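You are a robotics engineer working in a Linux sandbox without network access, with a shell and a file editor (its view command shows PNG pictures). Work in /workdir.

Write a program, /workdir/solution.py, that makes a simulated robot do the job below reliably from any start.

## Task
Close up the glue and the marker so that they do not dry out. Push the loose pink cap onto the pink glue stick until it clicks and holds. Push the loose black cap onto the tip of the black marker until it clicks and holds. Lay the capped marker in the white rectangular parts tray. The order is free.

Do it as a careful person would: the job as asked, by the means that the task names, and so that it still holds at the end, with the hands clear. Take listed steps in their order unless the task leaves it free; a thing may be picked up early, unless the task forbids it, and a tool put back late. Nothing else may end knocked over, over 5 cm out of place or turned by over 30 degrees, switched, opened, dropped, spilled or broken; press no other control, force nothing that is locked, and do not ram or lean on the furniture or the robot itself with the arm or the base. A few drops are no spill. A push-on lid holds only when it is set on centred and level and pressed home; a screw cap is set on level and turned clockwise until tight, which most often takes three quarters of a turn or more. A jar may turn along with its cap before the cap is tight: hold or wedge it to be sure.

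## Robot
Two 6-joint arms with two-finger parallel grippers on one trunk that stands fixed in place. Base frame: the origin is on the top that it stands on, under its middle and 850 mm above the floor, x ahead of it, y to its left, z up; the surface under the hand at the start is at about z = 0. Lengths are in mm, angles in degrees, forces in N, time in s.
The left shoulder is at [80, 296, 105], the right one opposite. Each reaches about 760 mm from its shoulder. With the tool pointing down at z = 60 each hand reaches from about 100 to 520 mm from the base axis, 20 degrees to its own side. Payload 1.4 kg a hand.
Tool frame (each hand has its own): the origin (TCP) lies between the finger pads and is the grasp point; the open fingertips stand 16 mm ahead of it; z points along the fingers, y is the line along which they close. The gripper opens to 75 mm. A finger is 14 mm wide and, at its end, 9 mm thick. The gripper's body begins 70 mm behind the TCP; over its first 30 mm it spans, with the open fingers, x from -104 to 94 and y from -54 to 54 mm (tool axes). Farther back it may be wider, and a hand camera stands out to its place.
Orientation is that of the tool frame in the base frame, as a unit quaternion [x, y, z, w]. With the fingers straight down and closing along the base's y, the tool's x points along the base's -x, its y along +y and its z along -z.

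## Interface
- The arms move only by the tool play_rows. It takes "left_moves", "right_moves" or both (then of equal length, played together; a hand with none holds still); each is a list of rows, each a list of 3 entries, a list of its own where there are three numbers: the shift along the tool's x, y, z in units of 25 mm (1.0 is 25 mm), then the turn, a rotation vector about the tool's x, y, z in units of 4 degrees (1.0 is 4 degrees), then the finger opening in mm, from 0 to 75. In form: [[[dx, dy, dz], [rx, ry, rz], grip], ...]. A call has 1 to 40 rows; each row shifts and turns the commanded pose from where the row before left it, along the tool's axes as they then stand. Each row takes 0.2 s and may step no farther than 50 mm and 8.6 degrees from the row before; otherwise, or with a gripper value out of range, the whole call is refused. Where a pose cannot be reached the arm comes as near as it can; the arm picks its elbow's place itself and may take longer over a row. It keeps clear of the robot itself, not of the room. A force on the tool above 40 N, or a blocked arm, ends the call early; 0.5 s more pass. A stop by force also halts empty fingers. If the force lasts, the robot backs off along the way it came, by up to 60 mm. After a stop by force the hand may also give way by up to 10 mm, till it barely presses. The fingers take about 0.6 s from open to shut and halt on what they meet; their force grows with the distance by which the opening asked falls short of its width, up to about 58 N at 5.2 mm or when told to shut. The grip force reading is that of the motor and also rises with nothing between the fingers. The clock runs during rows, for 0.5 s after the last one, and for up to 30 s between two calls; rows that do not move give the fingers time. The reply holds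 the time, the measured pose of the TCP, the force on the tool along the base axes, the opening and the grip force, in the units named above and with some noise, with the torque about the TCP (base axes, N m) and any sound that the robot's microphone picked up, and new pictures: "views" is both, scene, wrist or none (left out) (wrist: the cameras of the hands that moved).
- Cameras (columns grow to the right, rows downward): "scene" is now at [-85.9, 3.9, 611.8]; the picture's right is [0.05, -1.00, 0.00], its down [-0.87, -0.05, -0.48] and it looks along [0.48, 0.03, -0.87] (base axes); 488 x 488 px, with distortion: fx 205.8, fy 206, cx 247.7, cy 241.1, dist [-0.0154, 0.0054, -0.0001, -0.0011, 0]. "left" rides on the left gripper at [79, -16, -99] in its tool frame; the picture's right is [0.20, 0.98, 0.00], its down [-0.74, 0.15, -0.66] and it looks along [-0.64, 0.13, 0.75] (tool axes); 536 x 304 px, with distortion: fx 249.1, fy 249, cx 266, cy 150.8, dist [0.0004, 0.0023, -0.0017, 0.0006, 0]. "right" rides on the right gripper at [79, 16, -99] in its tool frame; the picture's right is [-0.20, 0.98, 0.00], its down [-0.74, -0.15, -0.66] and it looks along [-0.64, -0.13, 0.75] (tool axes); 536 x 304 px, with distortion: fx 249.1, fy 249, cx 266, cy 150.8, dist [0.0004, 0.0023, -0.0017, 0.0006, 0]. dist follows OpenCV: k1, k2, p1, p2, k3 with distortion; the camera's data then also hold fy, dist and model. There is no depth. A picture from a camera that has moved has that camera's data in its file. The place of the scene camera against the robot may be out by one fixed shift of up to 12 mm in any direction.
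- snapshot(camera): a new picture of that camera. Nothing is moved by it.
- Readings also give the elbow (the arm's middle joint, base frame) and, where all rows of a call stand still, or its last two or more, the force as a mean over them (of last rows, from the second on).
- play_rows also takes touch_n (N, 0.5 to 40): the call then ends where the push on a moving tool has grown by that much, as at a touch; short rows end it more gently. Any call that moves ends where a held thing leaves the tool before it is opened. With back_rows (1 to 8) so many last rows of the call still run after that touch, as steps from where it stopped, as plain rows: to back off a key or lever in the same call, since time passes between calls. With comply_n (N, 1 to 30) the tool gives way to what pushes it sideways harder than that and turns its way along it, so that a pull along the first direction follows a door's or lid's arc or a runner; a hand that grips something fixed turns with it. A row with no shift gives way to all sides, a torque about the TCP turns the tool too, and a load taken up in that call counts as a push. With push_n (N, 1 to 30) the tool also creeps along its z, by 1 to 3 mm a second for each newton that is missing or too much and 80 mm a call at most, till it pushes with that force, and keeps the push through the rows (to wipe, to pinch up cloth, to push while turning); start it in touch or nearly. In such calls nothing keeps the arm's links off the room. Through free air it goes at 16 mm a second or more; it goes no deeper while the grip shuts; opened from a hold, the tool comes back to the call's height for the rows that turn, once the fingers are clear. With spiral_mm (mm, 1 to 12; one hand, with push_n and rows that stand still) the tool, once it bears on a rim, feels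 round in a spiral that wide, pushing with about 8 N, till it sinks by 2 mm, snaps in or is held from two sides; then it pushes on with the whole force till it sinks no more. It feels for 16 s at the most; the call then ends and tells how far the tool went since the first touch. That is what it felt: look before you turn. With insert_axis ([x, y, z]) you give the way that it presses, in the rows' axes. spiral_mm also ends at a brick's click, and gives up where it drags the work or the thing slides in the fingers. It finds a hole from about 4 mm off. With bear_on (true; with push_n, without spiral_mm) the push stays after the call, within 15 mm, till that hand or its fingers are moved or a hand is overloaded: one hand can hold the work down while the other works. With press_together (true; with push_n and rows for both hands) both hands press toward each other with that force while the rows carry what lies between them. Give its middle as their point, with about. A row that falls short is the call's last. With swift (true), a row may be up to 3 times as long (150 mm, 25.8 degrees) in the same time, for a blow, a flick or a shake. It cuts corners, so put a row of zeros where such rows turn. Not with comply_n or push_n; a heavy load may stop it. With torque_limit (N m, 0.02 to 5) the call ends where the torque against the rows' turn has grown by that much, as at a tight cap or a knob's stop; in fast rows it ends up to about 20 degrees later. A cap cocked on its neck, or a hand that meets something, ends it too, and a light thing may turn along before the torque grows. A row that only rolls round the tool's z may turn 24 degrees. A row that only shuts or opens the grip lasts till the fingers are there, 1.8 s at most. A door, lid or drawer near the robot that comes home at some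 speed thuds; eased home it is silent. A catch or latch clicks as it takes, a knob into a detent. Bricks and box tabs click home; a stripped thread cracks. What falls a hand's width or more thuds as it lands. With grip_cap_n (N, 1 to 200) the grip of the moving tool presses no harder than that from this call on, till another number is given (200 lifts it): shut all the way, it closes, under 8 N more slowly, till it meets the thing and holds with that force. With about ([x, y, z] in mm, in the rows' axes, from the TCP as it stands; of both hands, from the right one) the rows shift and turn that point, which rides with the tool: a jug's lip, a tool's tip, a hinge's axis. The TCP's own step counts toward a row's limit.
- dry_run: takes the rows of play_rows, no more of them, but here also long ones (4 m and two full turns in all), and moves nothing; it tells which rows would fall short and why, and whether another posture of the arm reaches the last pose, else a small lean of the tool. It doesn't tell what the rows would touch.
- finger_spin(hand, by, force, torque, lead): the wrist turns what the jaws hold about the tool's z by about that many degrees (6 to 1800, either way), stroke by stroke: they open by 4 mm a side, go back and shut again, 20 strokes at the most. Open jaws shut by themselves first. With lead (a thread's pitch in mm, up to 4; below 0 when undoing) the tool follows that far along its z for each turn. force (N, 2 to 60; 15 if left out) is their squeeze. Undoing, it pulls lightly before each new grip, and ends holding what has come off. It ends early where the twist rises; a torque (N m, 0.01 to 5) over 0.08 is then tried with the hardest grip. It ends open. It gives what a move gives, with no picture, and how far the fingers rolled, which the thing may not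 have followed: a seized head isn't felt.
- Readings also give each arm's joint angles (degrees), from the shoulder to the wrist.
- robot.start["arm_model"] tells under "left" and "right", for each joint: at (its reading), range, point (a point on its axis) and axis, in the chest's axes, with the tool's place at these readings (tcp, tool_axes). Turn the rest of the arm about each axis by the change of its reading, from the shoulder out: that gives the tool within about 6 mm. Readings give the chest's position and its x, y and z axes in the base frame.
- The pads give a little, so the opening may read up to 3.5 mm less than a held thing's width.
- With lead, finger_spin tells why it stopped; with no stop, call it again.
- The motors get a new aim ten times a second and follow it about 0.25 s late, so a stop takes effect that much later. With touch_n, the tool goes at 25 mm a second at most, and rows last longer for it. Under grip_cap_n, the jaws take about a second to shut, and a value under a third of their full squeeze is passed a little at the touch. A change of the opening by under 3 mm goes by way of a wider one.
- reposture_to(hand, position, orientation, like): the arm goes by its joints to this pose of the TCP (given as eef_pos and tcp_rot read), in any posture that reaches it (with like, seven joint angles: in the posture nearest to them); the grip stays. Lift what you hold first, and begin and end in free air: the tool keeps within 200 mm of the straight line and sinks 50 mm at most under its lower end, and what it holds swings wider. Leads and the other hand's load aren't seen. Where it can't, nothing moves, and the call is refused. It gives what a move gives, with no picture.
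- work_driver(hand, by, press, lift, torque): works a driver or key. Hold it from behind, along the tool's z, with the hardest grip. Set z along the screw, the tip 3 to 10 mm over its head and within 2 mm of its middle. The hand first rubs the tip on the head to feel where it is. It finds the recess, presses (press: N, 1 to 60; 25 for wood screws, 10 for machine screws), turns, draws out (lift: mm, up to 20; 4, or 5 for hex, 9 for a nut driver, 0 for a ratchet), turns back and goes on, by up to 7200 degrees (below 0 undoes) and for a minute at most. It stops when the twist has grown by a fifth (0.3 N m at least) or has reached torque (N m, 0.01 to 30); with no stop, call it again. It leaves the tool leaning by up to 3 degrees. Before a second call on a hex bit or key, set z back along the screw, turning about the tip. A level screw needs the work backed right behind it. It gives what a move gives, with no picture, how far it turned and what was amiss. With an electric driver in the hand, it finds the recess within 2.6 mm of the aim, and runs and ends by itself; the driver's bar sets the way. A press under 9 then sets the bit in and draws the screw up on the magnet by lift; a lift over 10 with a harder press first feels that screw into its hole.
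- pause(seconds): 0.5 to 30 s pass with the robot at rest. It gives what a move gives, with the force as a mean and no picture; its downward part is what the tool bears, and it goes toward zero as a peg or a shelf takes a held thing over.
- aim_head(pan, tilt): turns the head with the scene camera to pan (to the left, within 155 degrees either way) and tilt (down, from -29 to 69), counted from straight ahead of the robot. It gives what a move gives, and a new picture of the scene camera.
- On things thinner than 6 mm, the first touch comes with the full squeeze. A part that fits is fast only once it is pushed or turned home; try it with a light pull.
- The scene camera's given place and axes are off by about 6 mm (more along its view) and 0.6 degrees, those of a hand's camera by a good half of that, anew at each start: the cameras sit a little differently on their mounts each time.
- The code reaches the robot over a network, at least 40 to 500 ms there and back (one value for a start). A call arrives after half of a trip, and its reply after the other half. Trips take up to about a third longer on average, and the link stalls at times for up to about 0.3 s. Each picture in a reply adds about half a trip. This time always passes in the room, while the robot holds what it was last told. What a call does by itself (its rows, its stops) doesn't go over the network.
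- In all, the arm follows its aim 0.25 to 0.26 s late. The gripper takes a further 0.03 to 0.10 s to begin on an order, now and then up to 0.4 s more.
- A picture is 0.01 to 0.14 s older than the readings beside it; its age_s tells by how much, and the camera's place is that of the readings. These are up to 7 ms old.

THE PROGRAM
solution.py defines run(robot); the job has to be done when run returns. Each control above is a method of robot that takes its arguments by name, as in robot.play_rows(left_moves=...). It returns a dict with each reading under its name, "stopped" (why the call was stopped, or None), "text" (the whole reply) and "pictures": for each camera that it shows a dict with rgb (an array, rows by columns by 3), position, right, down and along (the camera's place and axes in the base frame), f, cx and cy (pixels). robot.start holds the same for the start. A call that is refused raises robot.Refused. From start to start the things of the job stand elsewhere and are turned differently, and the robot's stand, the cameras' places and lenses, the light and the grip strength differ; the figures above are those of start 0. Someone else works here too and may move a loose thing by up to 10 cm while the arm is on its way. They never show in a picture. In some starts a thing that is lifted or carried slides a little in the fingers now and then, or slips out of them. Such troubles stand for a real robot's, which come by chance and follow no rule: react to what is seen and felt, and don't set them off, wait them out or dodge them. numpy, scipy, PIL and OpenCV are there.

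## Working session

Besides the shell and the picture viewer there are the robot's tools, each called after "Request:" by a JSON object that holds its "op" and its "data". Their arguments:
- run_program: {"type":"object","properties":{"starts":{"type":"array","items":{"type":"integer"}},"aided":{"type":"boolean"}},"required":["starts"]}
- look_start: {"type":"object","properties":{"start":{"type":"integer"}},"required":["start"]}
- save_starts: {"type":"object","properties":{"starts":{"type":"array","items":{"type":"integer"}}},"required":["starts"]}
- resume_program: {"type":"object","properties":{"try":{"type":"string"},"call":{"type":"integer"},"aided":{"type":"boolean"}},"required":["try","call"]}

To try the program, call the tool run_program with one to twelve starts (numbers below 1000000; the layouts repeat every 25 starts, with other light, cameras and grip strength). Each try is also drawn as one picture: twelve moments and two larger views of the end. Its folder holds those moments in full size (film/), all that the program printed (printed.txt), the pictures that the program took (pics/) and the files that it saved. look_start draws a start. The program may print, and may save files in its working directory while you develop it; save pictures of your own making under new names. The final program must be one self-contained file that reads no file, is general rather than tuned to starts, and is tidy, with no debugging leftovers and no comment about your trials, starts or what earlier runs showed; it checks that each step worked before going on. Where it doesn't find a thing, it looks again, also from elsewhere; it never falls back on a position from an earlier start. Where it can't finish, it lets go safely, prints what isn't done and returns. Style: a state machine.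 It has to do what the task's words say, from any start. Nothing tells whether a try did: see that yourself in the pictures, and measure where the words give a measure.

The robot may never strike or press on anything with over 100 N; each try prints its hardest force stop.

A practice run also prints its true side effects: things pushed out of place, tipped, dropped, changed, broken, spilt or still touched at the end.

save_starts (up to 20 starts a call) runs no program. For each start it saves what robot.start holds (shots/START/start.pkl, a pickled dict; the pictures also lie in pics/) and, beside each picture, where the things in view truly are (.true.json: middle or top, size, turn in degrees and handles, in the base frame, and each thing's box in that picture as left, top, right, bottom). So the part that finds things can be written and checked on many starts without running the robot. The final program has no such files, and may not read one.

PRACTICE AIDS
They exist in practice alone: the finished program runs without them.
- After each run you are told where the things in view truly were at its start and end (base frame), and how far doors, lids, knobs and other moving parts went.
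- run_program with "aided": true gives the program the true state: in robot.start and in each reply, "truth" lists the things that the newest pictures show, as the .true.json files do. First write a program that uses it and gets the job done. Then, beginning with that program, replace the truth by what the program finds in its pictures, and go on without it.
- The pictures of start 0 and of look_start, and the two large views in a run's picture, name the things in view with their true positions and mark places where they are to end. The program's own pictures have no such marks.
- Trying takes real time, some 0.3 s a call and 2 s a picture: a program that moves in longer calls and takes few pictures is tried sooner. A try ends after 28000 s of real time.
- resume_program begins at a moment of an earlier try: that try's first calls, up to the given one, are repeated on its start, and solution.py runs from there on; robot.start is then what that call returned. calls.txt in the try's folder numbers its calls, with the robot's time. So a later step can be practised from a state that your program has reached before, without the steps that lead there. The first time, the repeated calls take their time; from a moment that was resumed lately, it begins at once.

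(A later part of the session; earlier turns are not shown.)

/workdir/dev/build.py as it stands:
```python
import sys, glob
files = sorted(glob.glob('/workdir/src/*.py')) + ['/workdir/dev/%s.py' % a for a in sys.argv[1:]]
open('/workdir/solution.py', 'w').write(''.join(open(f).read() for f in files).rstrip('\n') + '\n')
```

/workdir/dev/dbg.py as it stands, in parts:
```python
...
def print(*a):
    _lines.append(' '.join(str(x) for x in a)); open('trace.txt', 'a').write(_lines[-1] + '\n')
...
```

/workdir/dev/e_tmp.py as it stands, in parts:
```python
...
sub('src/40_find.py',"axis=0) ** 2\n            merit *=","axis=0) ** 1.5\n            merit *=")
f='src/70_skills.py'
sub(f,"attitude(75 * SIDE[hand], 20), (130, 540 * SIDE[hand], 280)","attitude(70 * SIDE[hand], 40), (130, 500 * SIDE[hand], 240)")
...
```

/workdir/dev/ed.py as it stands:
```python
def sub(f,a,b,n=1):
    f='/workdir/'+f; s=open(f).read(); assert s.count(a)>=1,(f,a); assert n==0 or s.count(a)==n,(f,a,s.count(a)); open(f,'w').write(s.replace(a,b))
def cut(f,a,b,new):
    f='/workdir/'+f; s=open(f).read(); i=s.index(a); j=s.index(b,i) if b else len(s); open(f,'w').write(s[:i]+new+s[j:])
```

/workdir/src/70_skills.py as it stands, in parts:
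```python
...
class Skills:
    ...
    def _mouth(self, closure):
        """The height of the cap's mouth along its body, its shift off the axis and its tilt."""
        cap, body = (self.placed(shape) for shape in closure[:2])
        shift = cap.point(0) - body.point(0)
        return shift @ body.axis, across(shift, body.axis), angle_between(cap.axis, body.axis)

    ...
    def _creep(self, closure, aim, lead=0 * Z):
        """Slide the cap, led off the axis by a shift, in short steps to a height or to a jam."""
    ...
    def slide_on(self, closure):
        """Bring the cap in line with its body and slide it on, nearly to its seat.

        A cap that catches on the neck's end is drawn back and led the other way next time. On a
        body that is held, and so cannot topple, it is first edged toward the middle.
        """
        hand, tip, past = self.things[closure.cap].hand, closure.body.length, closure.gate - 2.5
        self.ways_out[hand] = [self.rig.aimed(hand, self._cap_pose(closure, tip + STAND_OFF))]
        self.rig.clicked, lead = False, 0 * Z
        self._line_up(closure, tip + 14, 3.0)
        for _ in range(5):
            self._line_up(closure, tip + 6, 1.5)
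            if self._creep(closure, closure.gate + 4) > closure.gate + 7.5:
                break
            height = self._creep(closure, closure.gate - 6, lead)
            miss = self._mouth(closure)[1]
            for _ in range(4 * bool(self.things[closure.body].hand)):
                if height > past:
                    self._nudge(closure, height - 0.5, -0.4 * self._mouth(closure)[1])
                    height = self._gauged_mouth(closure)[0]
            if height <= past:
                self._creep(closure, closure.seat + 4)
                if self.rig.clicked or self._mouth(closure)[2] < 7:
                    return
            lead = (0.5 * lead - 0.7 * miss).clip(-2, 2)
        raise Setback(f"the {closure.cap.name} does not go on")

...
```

View /tmp/ends.png

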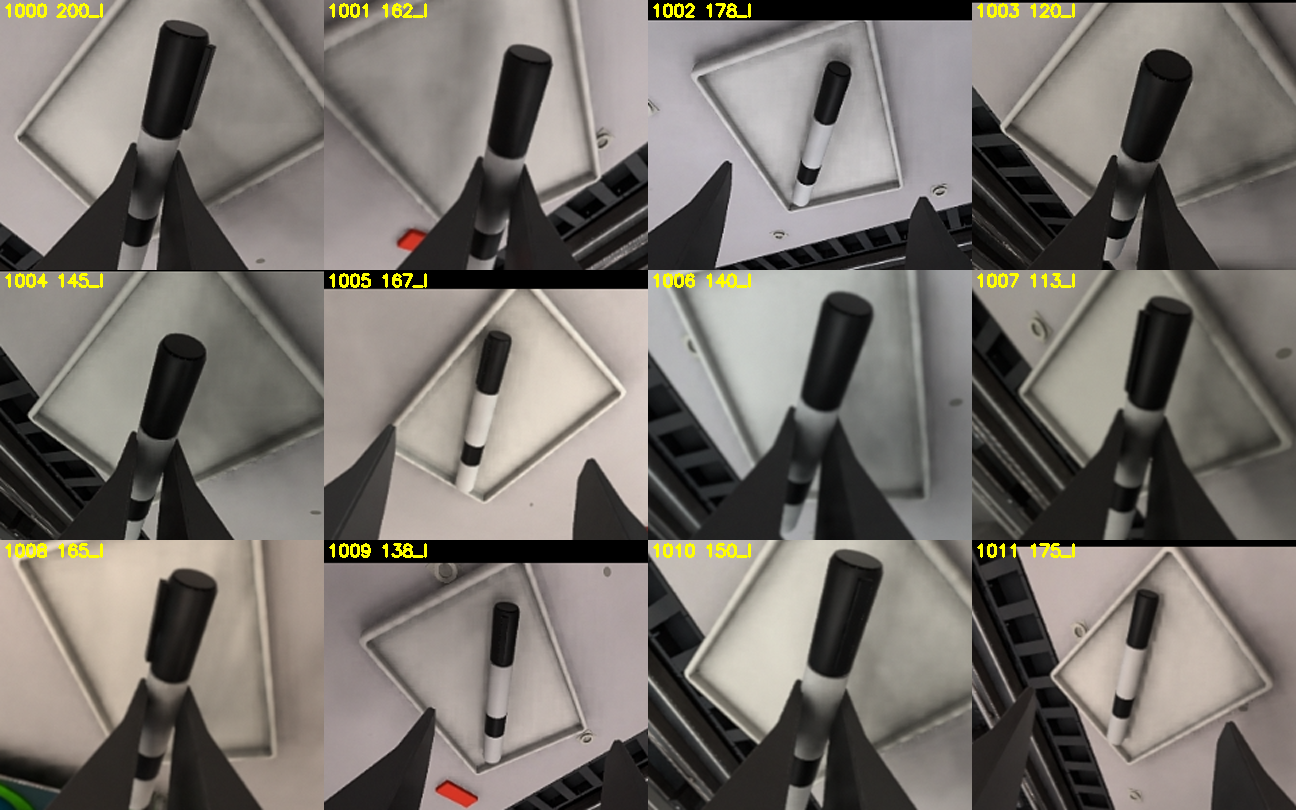

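View /tmp/a.png

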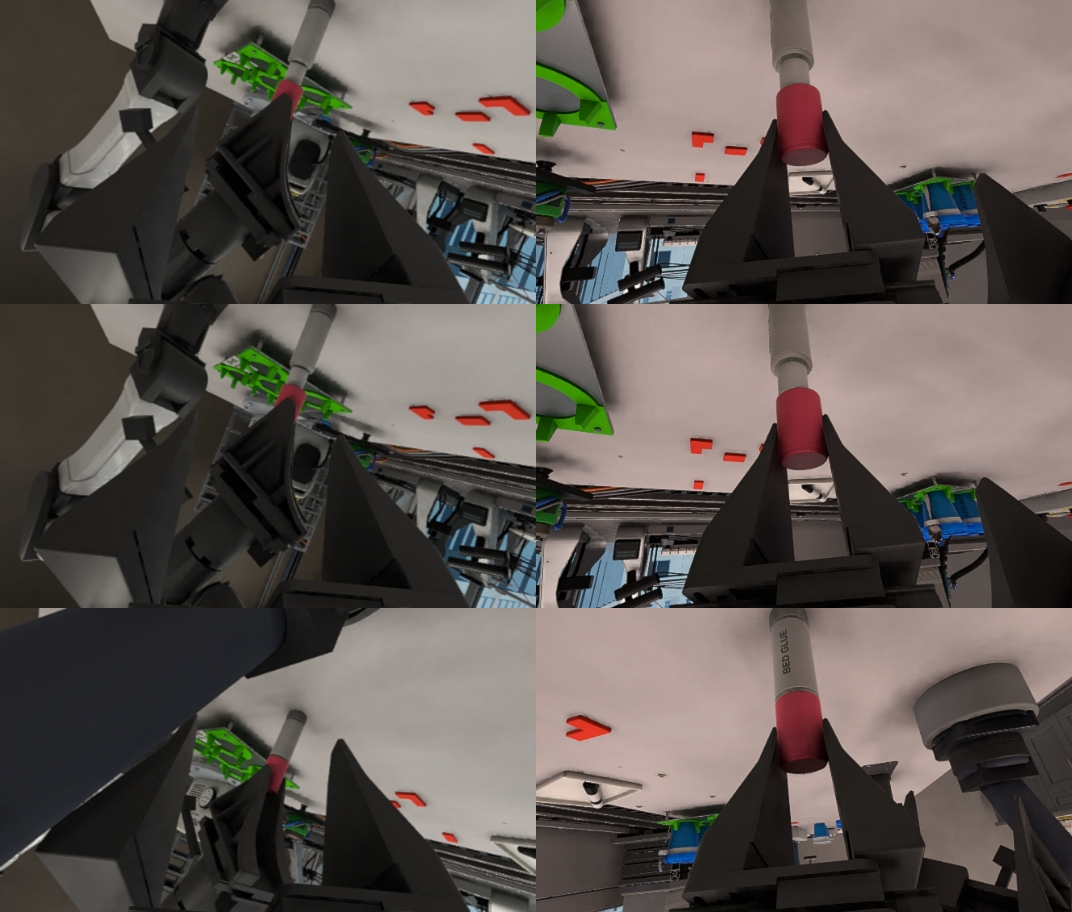

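```bash
cd /workdir/dev; cat > t71.py <<'E'
import glob,re,os
rows=[]
for f in sorted(glob.glob('/workdir/runs/03[0-9]_start*/trace.txt')):
    L=open(f).read().splitlines(); last=[];shape=None
    for i,l in enumerate(L):
        if l.startswith('  fit'): shape='bc' if 'black cap' in l else 'pc'
        if l.startswith('  mouth'): last.append([float(x) for x in re.findall(r'-?[\d.]+',l)])
        if l=='PRESS':
            j=i+1;n=0;res='?'
            while j<len(L) and L[j].startswith(' '): n+=L[j].startswith('  press'); j+=1
            rows.append((shape,last[-1],last[-2][0],n,L[j][:30] if j<len(L) else '',f.split('/')[3]))
for s in ('pc','bc'):
    r=sorted([x for x in rows if x[0]==s],key=lambda x:-x[1][0]); print(s,len(r),'median',r[len(r)//2][1])
    for x in r[:14]: print('  ',x)
E
python t71.py
```

```text
pc 57 median [70.0, 0.5, 0.3]
   ('pc', [72.0, 0.4, 0.3], 80.4, 2, 'HAND_OVER', '031_start86')
   ('pc', [71.4, 0.5, 0.3], 76.0, 4, 'HAND_OVER', '032_start75')
   ('pc', [71.4, 0.5, 1.0], 82.2, 2, 'HAND_OVER', '036_start88')
   ('pc', [71.3, 0.2, 0.8], 82.0, 3, 'HAND_OVER', '038_start102')
   ('pc', [71.2, 0.2, 1.0], 82.1, 2, 'HAND_OVER', '038_start106')
   ('pc', [71.1, 0.6, 1.1], 79.5, 2, 'HAND_OVER', '031_start79')
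   ('pc', [71.0, 0.5, 0.2], 81.2, 2, 'HAND_OVER', '036_start90')
   ('pc', [71.0, 0.3, 2.9], 80.7, 3, 'HAND_OVER', '036_start98')
   ('pc', [70.8, 0.7, 0.4], 78.8, 5, 'HAND_OVER', '030_start60')
   ('pc', [70.8, 0.6, 0.7], 81.9, 3, 'HAND_OVER', '031_start76')
   ('pc', [70.8, 0.2, 0.4], 81.5, 2, 'HAND_OVER', '038_start107')
   ('pc', [70.8, 0.7, 2.5], 85.0, 3, 'HAND_OVER', '039_start113')
   ('pc', [70.6, 0.5, 1.8], 80.7, 3, 'HAND_OVER', '039_start119')
   ('pc', [70.5, 0.4, 2.6], 84.9, 3, 'HAND_OVER', '030_start55')
bc 56 median [97.2, 0.3, 0.3]
   ('bc', [99.7, 0.5, 0.4], 103.0, 4, 'HAND_OVER', '030_start54')
   ('bc', [99.7, 0.8, 0.5], 104.0, 6, 'HAND_OVER', '031_start84')
   ('bc', [99.2, 0.1, 0.3], 101.1, 4, 'HAND_OVER', '036_start99')
   ('bc', [98.3, 0.2, 0.2], 105.4, 4, 'HAND_OVER', '039_start113')
   ('bc', [98.2, 0.3, 1.7], 102.6, 4, 'HAND_OVER', '031_start87')
   ('bc', [98.2, 0.2, 0.7], 103.0, 5, 'HAND_OVER', '036_start88')
   ('bc', [98.1, 0.4, 1.1], 105.0, 4, 'HAND_OVER', '030_start56')
   ('bc', [98.1, 0.4, 0.4], 102.5, 4, 'HAND_OVER', '031_start59')
   ('bc', [98.0, 0.5, 1.0], 104.0, 10, 'HAND_OVER', '036_start93')
   ('bc', [97.9, 0.2, 1.1], 102.9, 3, 'HAND_OVER', '036_start98')
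   ('bc', [97.9, 0.2, 0.3], 105.4, 4, 'HAND_OVER', '038_start100')
   ('bc', [97.9, 0.6, 2.8], 102.9, 9, 'HAND_OVER', '039_start114')
   ('bc', [97.8, 0.4, 3.4], 103.4, 3, 'HAND_OVER', '039_start111')
   ('bc', [97.8, 0.3, 0.3], 105.0, 4, 'HAND_OVER', '039_start117')
```

```bash
cd /workdir/dev; awk '/fit 29 /,/^PRESS/' ../runs/039_start117/trace.txt | sed -e 's/\[.pink cap., .glue stick.\]//' | cut -c1-150 | awk '/creep/{printf "%s;", $0; c=1; next} {if(c) print ""; c=0; print}' | head -130
```

```text
  fit 29  45 r0:0.93/40 l1:0.90/163 r1:0.77/101 l0:0.90/37 l[-20.   -5.9   7.1  -2.8  -0.6  -0.4] r[ -6.2 -15.5  -7.   -5.2   2.3  -0.9] 39.7s
  mouth [127.   27.8   2.9]
SLIDE_ON
  fit 30  4 r0:0.86/37 l1:0.87/158 r1:0.85/91 l0:0.59/24 l[-21.   -0.1   1.2  -3.8  -3.5  -1.4] r[ -1.1 -12.6  -7.2  -3.3   1.    0.6] 6.9s
  fit 31  20 r0:0.86/38 l1:0.86/157 r1:0.88/94 l0:0.63/26 l[-20.3  -1.1   2.3  -3.6  -3.   -1. ] r[ -1.3 -12.4  -7.3  -3.1   0.8   0.3] 21.3s
  fit 32  20 r0:0.88/37 l1:0.88/161 r1:0.77/82 l0:0.95/40 l[-21.5  -2.2   1.2  -3.7  -3.5  -0.3] r[ -0.9 -11.9 -10.5  -4.7   2.   -0.8] 23.2s
  mouth [96.9  1.   1.2]
  fit 33  4 r0:0.95/40 l1:0.87/158 r1:0.76/86 l0:0.83/35 l[-16.5   0.5   2.5  -3.4  -3.   -0.6] r[  3.  -10.3  -8.7  -5.2   2.5   0.1] 9.9s
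  mouth [103.4   1.    0.6]
  fit 34  4 r0:0.93/40 l1:0.88/160 r1:0.85/94 l0:1.00/42 l[-17.6   1.7  -1.1  -3.6  -4.6  -0. ] r[ 5.9 -9.3 -8.5 -5.6  2.6  0.3] 8.6s
  mouth [94.5  0.5  1.4]
  creep 91.7 1.7;
  fit 35  4 r0:0.93/40 l1:0.83/147 r1:0.85/82 l0:0.95/40 l[-16.    2.8   0.1  -3.4  -4.4   0.1] r[ 8.1 -8.2 -9.6 -5.5  2.8 -0.4] 10.0s
  mouth [90.6  1.8  0.3]
  creep 93.0 1.3;  creep 90.9 0.5;  creep 89.8 0.3;  creep 87.8 0.6;  creep 85.9 1.2;  creep 86.2 3.3;
  fit 36  4 r0:0.98/41 l1:0.83/124 r1:0.82/73 l0:0.95/39 l[-8.6  1.3 -0.  -1.7 -3.4 -0.9] r[  7.3  -8.7 -10.4  -2.7   0.9   0.3] 7.7s
  mouth [85.9  2.   2.9]
  fit 37  4 r0:0.82/36 l1:0.90/163 r1:0.81/91 l0:0.95/40 l[-14.5   4.   -0.1  -3.3  -4.3   0.3] r[ 11.4  -4.7 -10.4  -5.8   3.1  -0.1] 6.9s
  mouth [95.5  1.5  2.1]
  fit 38  4 r0:0.93/40 l1:0.86/157 r1:0.92/98 l0:1.00/40 l[-4.5  1.9 11.4 -1.9  0.6  0.3] r[ 8.2 -5.6 -7.3 -3.2  1.5 -0.1] 7.2s
  mouth [93.9  1.   0.9]
  creep 95.9 2.2;  creep 91.5 0.9;
  fit 39  4 r0:0.81/35 l1:0.84/147 r1:0.89/93 l0:0.95/39 l[-7.7  4.1 10.6 -2.1 -0.2 -0.3] r[ 8.3 -3.6 -8.2 -3.1  1.3  0.7] 6.7s
  mouth [91.9  0.8  1.6]
  creep 92.9 0.3;  creep 89.3 2.0;  creep 89.3 1.4;  creep 88.5 2.2;  creep 88.0 0.8;  creep 87.9 2.5;
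  fit 40  4 r0:0.74/31 l1:0.86/139 r1:0.89/80 l0:0.93/37 l[-9.9  0.2  7.4  0.2 -1.6 -0.4] r[ 5.1 -8.6 -5.8 -0.8 -0.5 -0.1] 5.1s
  mouth [89.   2.6  2.3]
  fit 41  4 r0:0.98/42 l1:0.87/154 r1:0.81/94 l0:0.66/27 l[-11.8   4.8   6.7  -2.2  -2.2   0.5] r[ 8.8 -4.8 -8.  -5.   2.6  0. ] 7.9s
  fit 42  20 r0:0.98/42 l1:0.87/154 r1:0.81/95 l0:0.61/25 l[-11.4   4.7   7.1  -2.2  -2.    0.5] r[ 8.7 -4.8 -8.  -5.   2.7 -0.1] 20.5s
  fit 43  20 r0:0.98/42 l1:0.86/155 r1:0.82/96 l0:0.68/28 l[-11.4   4.4   7.1  -2.2  -2.    0.6] r[ 8.7 -4.7 -8.  -5.   2.7 -0.4] 17.3s
  mouth [90.9  1.2  6.9]
  fit 44  4 r0:1.00/43 l1:0.88/160 r1:0.93/92 l0:1.00/40 l[-8.2  2.6  9.7 -2.  -0.6  1.3] r[ 9.7 -4.1 -8.  -2.6  1.5 -1.7] 7.2s
  mouth [93.2  2.2  5.7]
  fit 45  4 r0:0.77/33 l1:0.90/164 r1:0.93/102 l0:0.95/39 l[-3.5  3.3 11.4 -1.5  0.8  0.5] r[ 8.6 -4.9 -5.3 -3.   1.5 -0.1] 6.0s
  mouth [96.1  1.1  1.9]
  creep 91.7 1.7;
  fit 46  4 r0:0.76/32 l1:0.92/152 r1:0.79/85 l0:0.86/36 l[-14.2   6.    7.3  -2.1  -2.3   0.3] r[ 9.3 -4.8 -8.2 -5.9  3.3  0.1] 3.7s
  mouth [88.6  2.4  2.2]
  creep 89.2 0.3;  creep 88.6 2.7;  creep 89.2 2.6;  creep 88.8 2.1;  creep 87.2 1.3;  creep 86.9 2.4;  creep 86.4 2.6;
  fit 47  4 r0:0.81/35 l1:0.84/126 r1:0.82/75 l0:0.98/41 l[-10.3   3.1  -0.3  -1.9  -3.9   0.5] r[ 9.3 -4.5 -9.5 -3.3  1.9 -0.3] 7.1s
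  mouth [85.9  3.   3.3]
  fit 48  4 r0:0.72/31 l1:0.88/161 r1:0.82/93 l0:0.98/41 l[-13.    6.6  -0.1  -2.7  -4.4  -0.1] r[10.4 -5.2 -7.2 -4.4  2.4  0.2] 6.0s
  mouth [94.3  1.4  2.8]
  creep 92.1 0.3;
  fit 49  4 r0:0.95/41 l1:0.88/160 r1:0.92/97 l0:0.98/40 l[-11.5   6.6   8.3  -2.   -1.9  -0.4] r[10.  -5.5 -7.1 -2.6  1.5  1.1] 7.3s
  mouth [92.6  0.5  1.3]
  creep 93.4 0.6;  creep 91.5 1.5;  creep 88.8 1.8;  creep 89.0 1.7;  creep 88.7 0.8;  creep 88.5 0.2;  creep 87.7 1.1;
  fit 50  4 r0:0.67/29 l1:0.87/129 r1:0.83/78 l0:0.93/38 l[-12.    3.7  -0.6  -1.5  -4.5   0. ] r[ 9.8 -6.8 -8.8 -2.   1.5 -0.3] 2.3s
  mouth [85.8  2.6  1.3]
  fit 51  4 r0:0.74/31 l1:0.88/161 r1:0.83/94 l0:0.85/35 l[-13.2   6.1  -0.5  -2.5  -4.7   0.2] r[11.8 -6.2 -7.6 -4.1  2.7  0.1] 4.8s
  mouth [94.8  1.3  3.7]
  creep 90.4 0.9;
  fit 52  4 r0:0.93/41 l1:0.84/142 r1:0.90/91 l0:0.97/38 l[-5.5  3.  11.8 -1.4  0.3  0.8] r[11.4 -3.9 -8.4 -2.8  1.9 -0.7] 6.0s
  mouth [90.5  1.4  2.5]
  creep 90.0 2.0;  creep 88.7 1.7;  creep 87.1 1.7;  creep 86.7 2.3;  creep 86.3 3.1;
  fit 53  4 r0:0.82/36 l1:0.88/133 r1:0.70/62 l0:0.98/40 l[-9.3  3.7  8.2 -1.1 -1.4 -0.1] r[10.1 -2.9 -8.3 -1.9 -0.   0.7] 3.5s
  mouth [88.8  2.4  2.3]
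SLIDE_ON: the pink cap does not go on
RECOVER
SURVEY
  found scene [('tray', 1.0, [432.0, 210.0, 6.0], [0.0, 0.0, 1.0]), ('capped marker', 0.86, [446.0, 207.0, 8.0], [-1.0, 0.1, 0.0]), ('glue stick', 0.8
CHOOSE
MEET
  plan 0.99 [array([329., 182., 149.]), array([332.,  52., 158.])] [27]
  fit 54  45 r0:0.76/34 l1:0.71/103 r1:0.71/75 l0:0.87/33 l[-7.4 10.7 -4.5 -5.1 -1.6 -0.9] r[ -5.4 -19.9  -6.3  -3.6   2.8  -0.2] 18.3s
  mouth [128.  25.   4.]
SLIDE_ON
  fit 55  4 r0:0.91/40 l1:0.79/112 r1:0.93/100 l0:0.92/34 l[-6.4  3.6  6.8 -0.6 -1.5 -0.4] r[ -3.3 -15.9  -6.1  -3.    1.5  -0.5] 2.0s
  mouth [102.8   5.8   0.5]
  fit 56  4 r0:0.87/39 l1:0.84/120 r1:0.94/100 l0:0.89/32 l[-3.9 15.8 -3.2 -5.1 -0.7 -0.3] r[ -0.5 -16.1  -8.3  -3.1   1.2  -0.5] 1.8s
  mouth [100.6   1.6   1.8]
  fit 57  4 r0:0.82/36 l1:0.80/113 r1:0.94/97 l0:1.00/36 l[-2.4  2.3  7.1  0.1 -1.5 -1.3] r[ -0.9 -13.3  -7.2  -3.2   1.1   0.9] 1.5s
  mouth [94.3  0.5  2.1]
  creep 95.0 1.0;  creep 92.7 0.4;  creep 90.2 1.3;
  fit 58  4 r0:0.82/36 l1:0.77/95 r1:0.92/84 l0:1.00/36 l[-4.3  3.   7.9  0.6 -1.4  0.3] r[ -0.3 -11.5  -7.1  -3.1   0.2  -0.8] 1.2s
  mouth [89.8  1.5  0.8]
  creep 88.5 0.3;  creep 85.7 0.5;  creep 85.5 0.9;  creep 82.5 0.5;
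  fit 59  4 r0:0.72/38 l1:0.77/76 r1:0.96/86 l0:0.97/35 l[-2.6  5.8  5.2 -0.6 -1.6 -0.5] r[  1.  -10.   -8.2  -3.3   0.6   0.2] 1.7s
  mouth [82.4  0.4  0.8]
  creep 82.6 1.0;  creep 80.1 0.4;  creep 77.7 1.5;  creep 76.9 0.5;  creep 73.1 0.4;  creep 70.9 0.6;
  fit 60  4 r0:0.73/32 l1:0.76/68 r1:0.92/96 l0:0.94/33 l[-3.3  7.5  2.2 -0.8 -2.  -0.4] r[  1.2  -9.8 -11.1  -3.2  -0.2   0.1] 1.5s
  mouth [68.2  0.4  0.1]
PRESS
```

```bash
cd /workdir/dev; cat > /tmp/e.py <<'E'
from ed import *
sub('src/70_skills.py', '''                self._creep(closure, closure.seat + 4)
                if self.rig.clicked or self._mouth(closure)[2] < 7:
                    return
''', '''                short = self._creep(closure, closure.seat + 4) - closure.seat
                if self.rig.clicked or (short < 9 and self._mouth(closure)[2] < 7):
                    return
''')
E
PYTHONPATH=.:$PYTHONPATH python /tmp/e.py; cd ..; python dev/build.py; python dev/lint.py | grep -v "unused def"; diff solution.py bak/solution_040.py
python - <<'E'
import cv2, numpy as np, glob
tiles=[]
for k in (1000,1004,1005,1008):
    fs=sorted(glob.glob(f'/workdir/runs/040_start{k}/pics/*_scene.png'))
    print(k,[f[-13:-10] for f in fs])
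    tiles.append(np.vstack([cv2.resize(cv2.imread(f)[130:330,110:350],None,fx=1.35,fy=1.35) for f in fs[1:3]]))
cv2.imwrite('/tmp/a.png',np.hstack(tiles))
E
```

```text
long []
1866,1867c1866,1867
<                 short = self._creep(closure, closure.seat + 4) - closure.seat
<                 if self.rig.clicked or (short < 9 and self._mouth(closure)[2] < 7):
---
>                 self._creep(closure, closure.seat + 4)
>                 if self.rig.clicked or self._mouth(closure)[2] < 7:
1000 ['000', '009', '020', '063', '317']
1004 ['000', '009', '019', '216']
1005 ['000', '009', '020', '057', '232']
1008 ['000', '009', '020', '056', '239']
```

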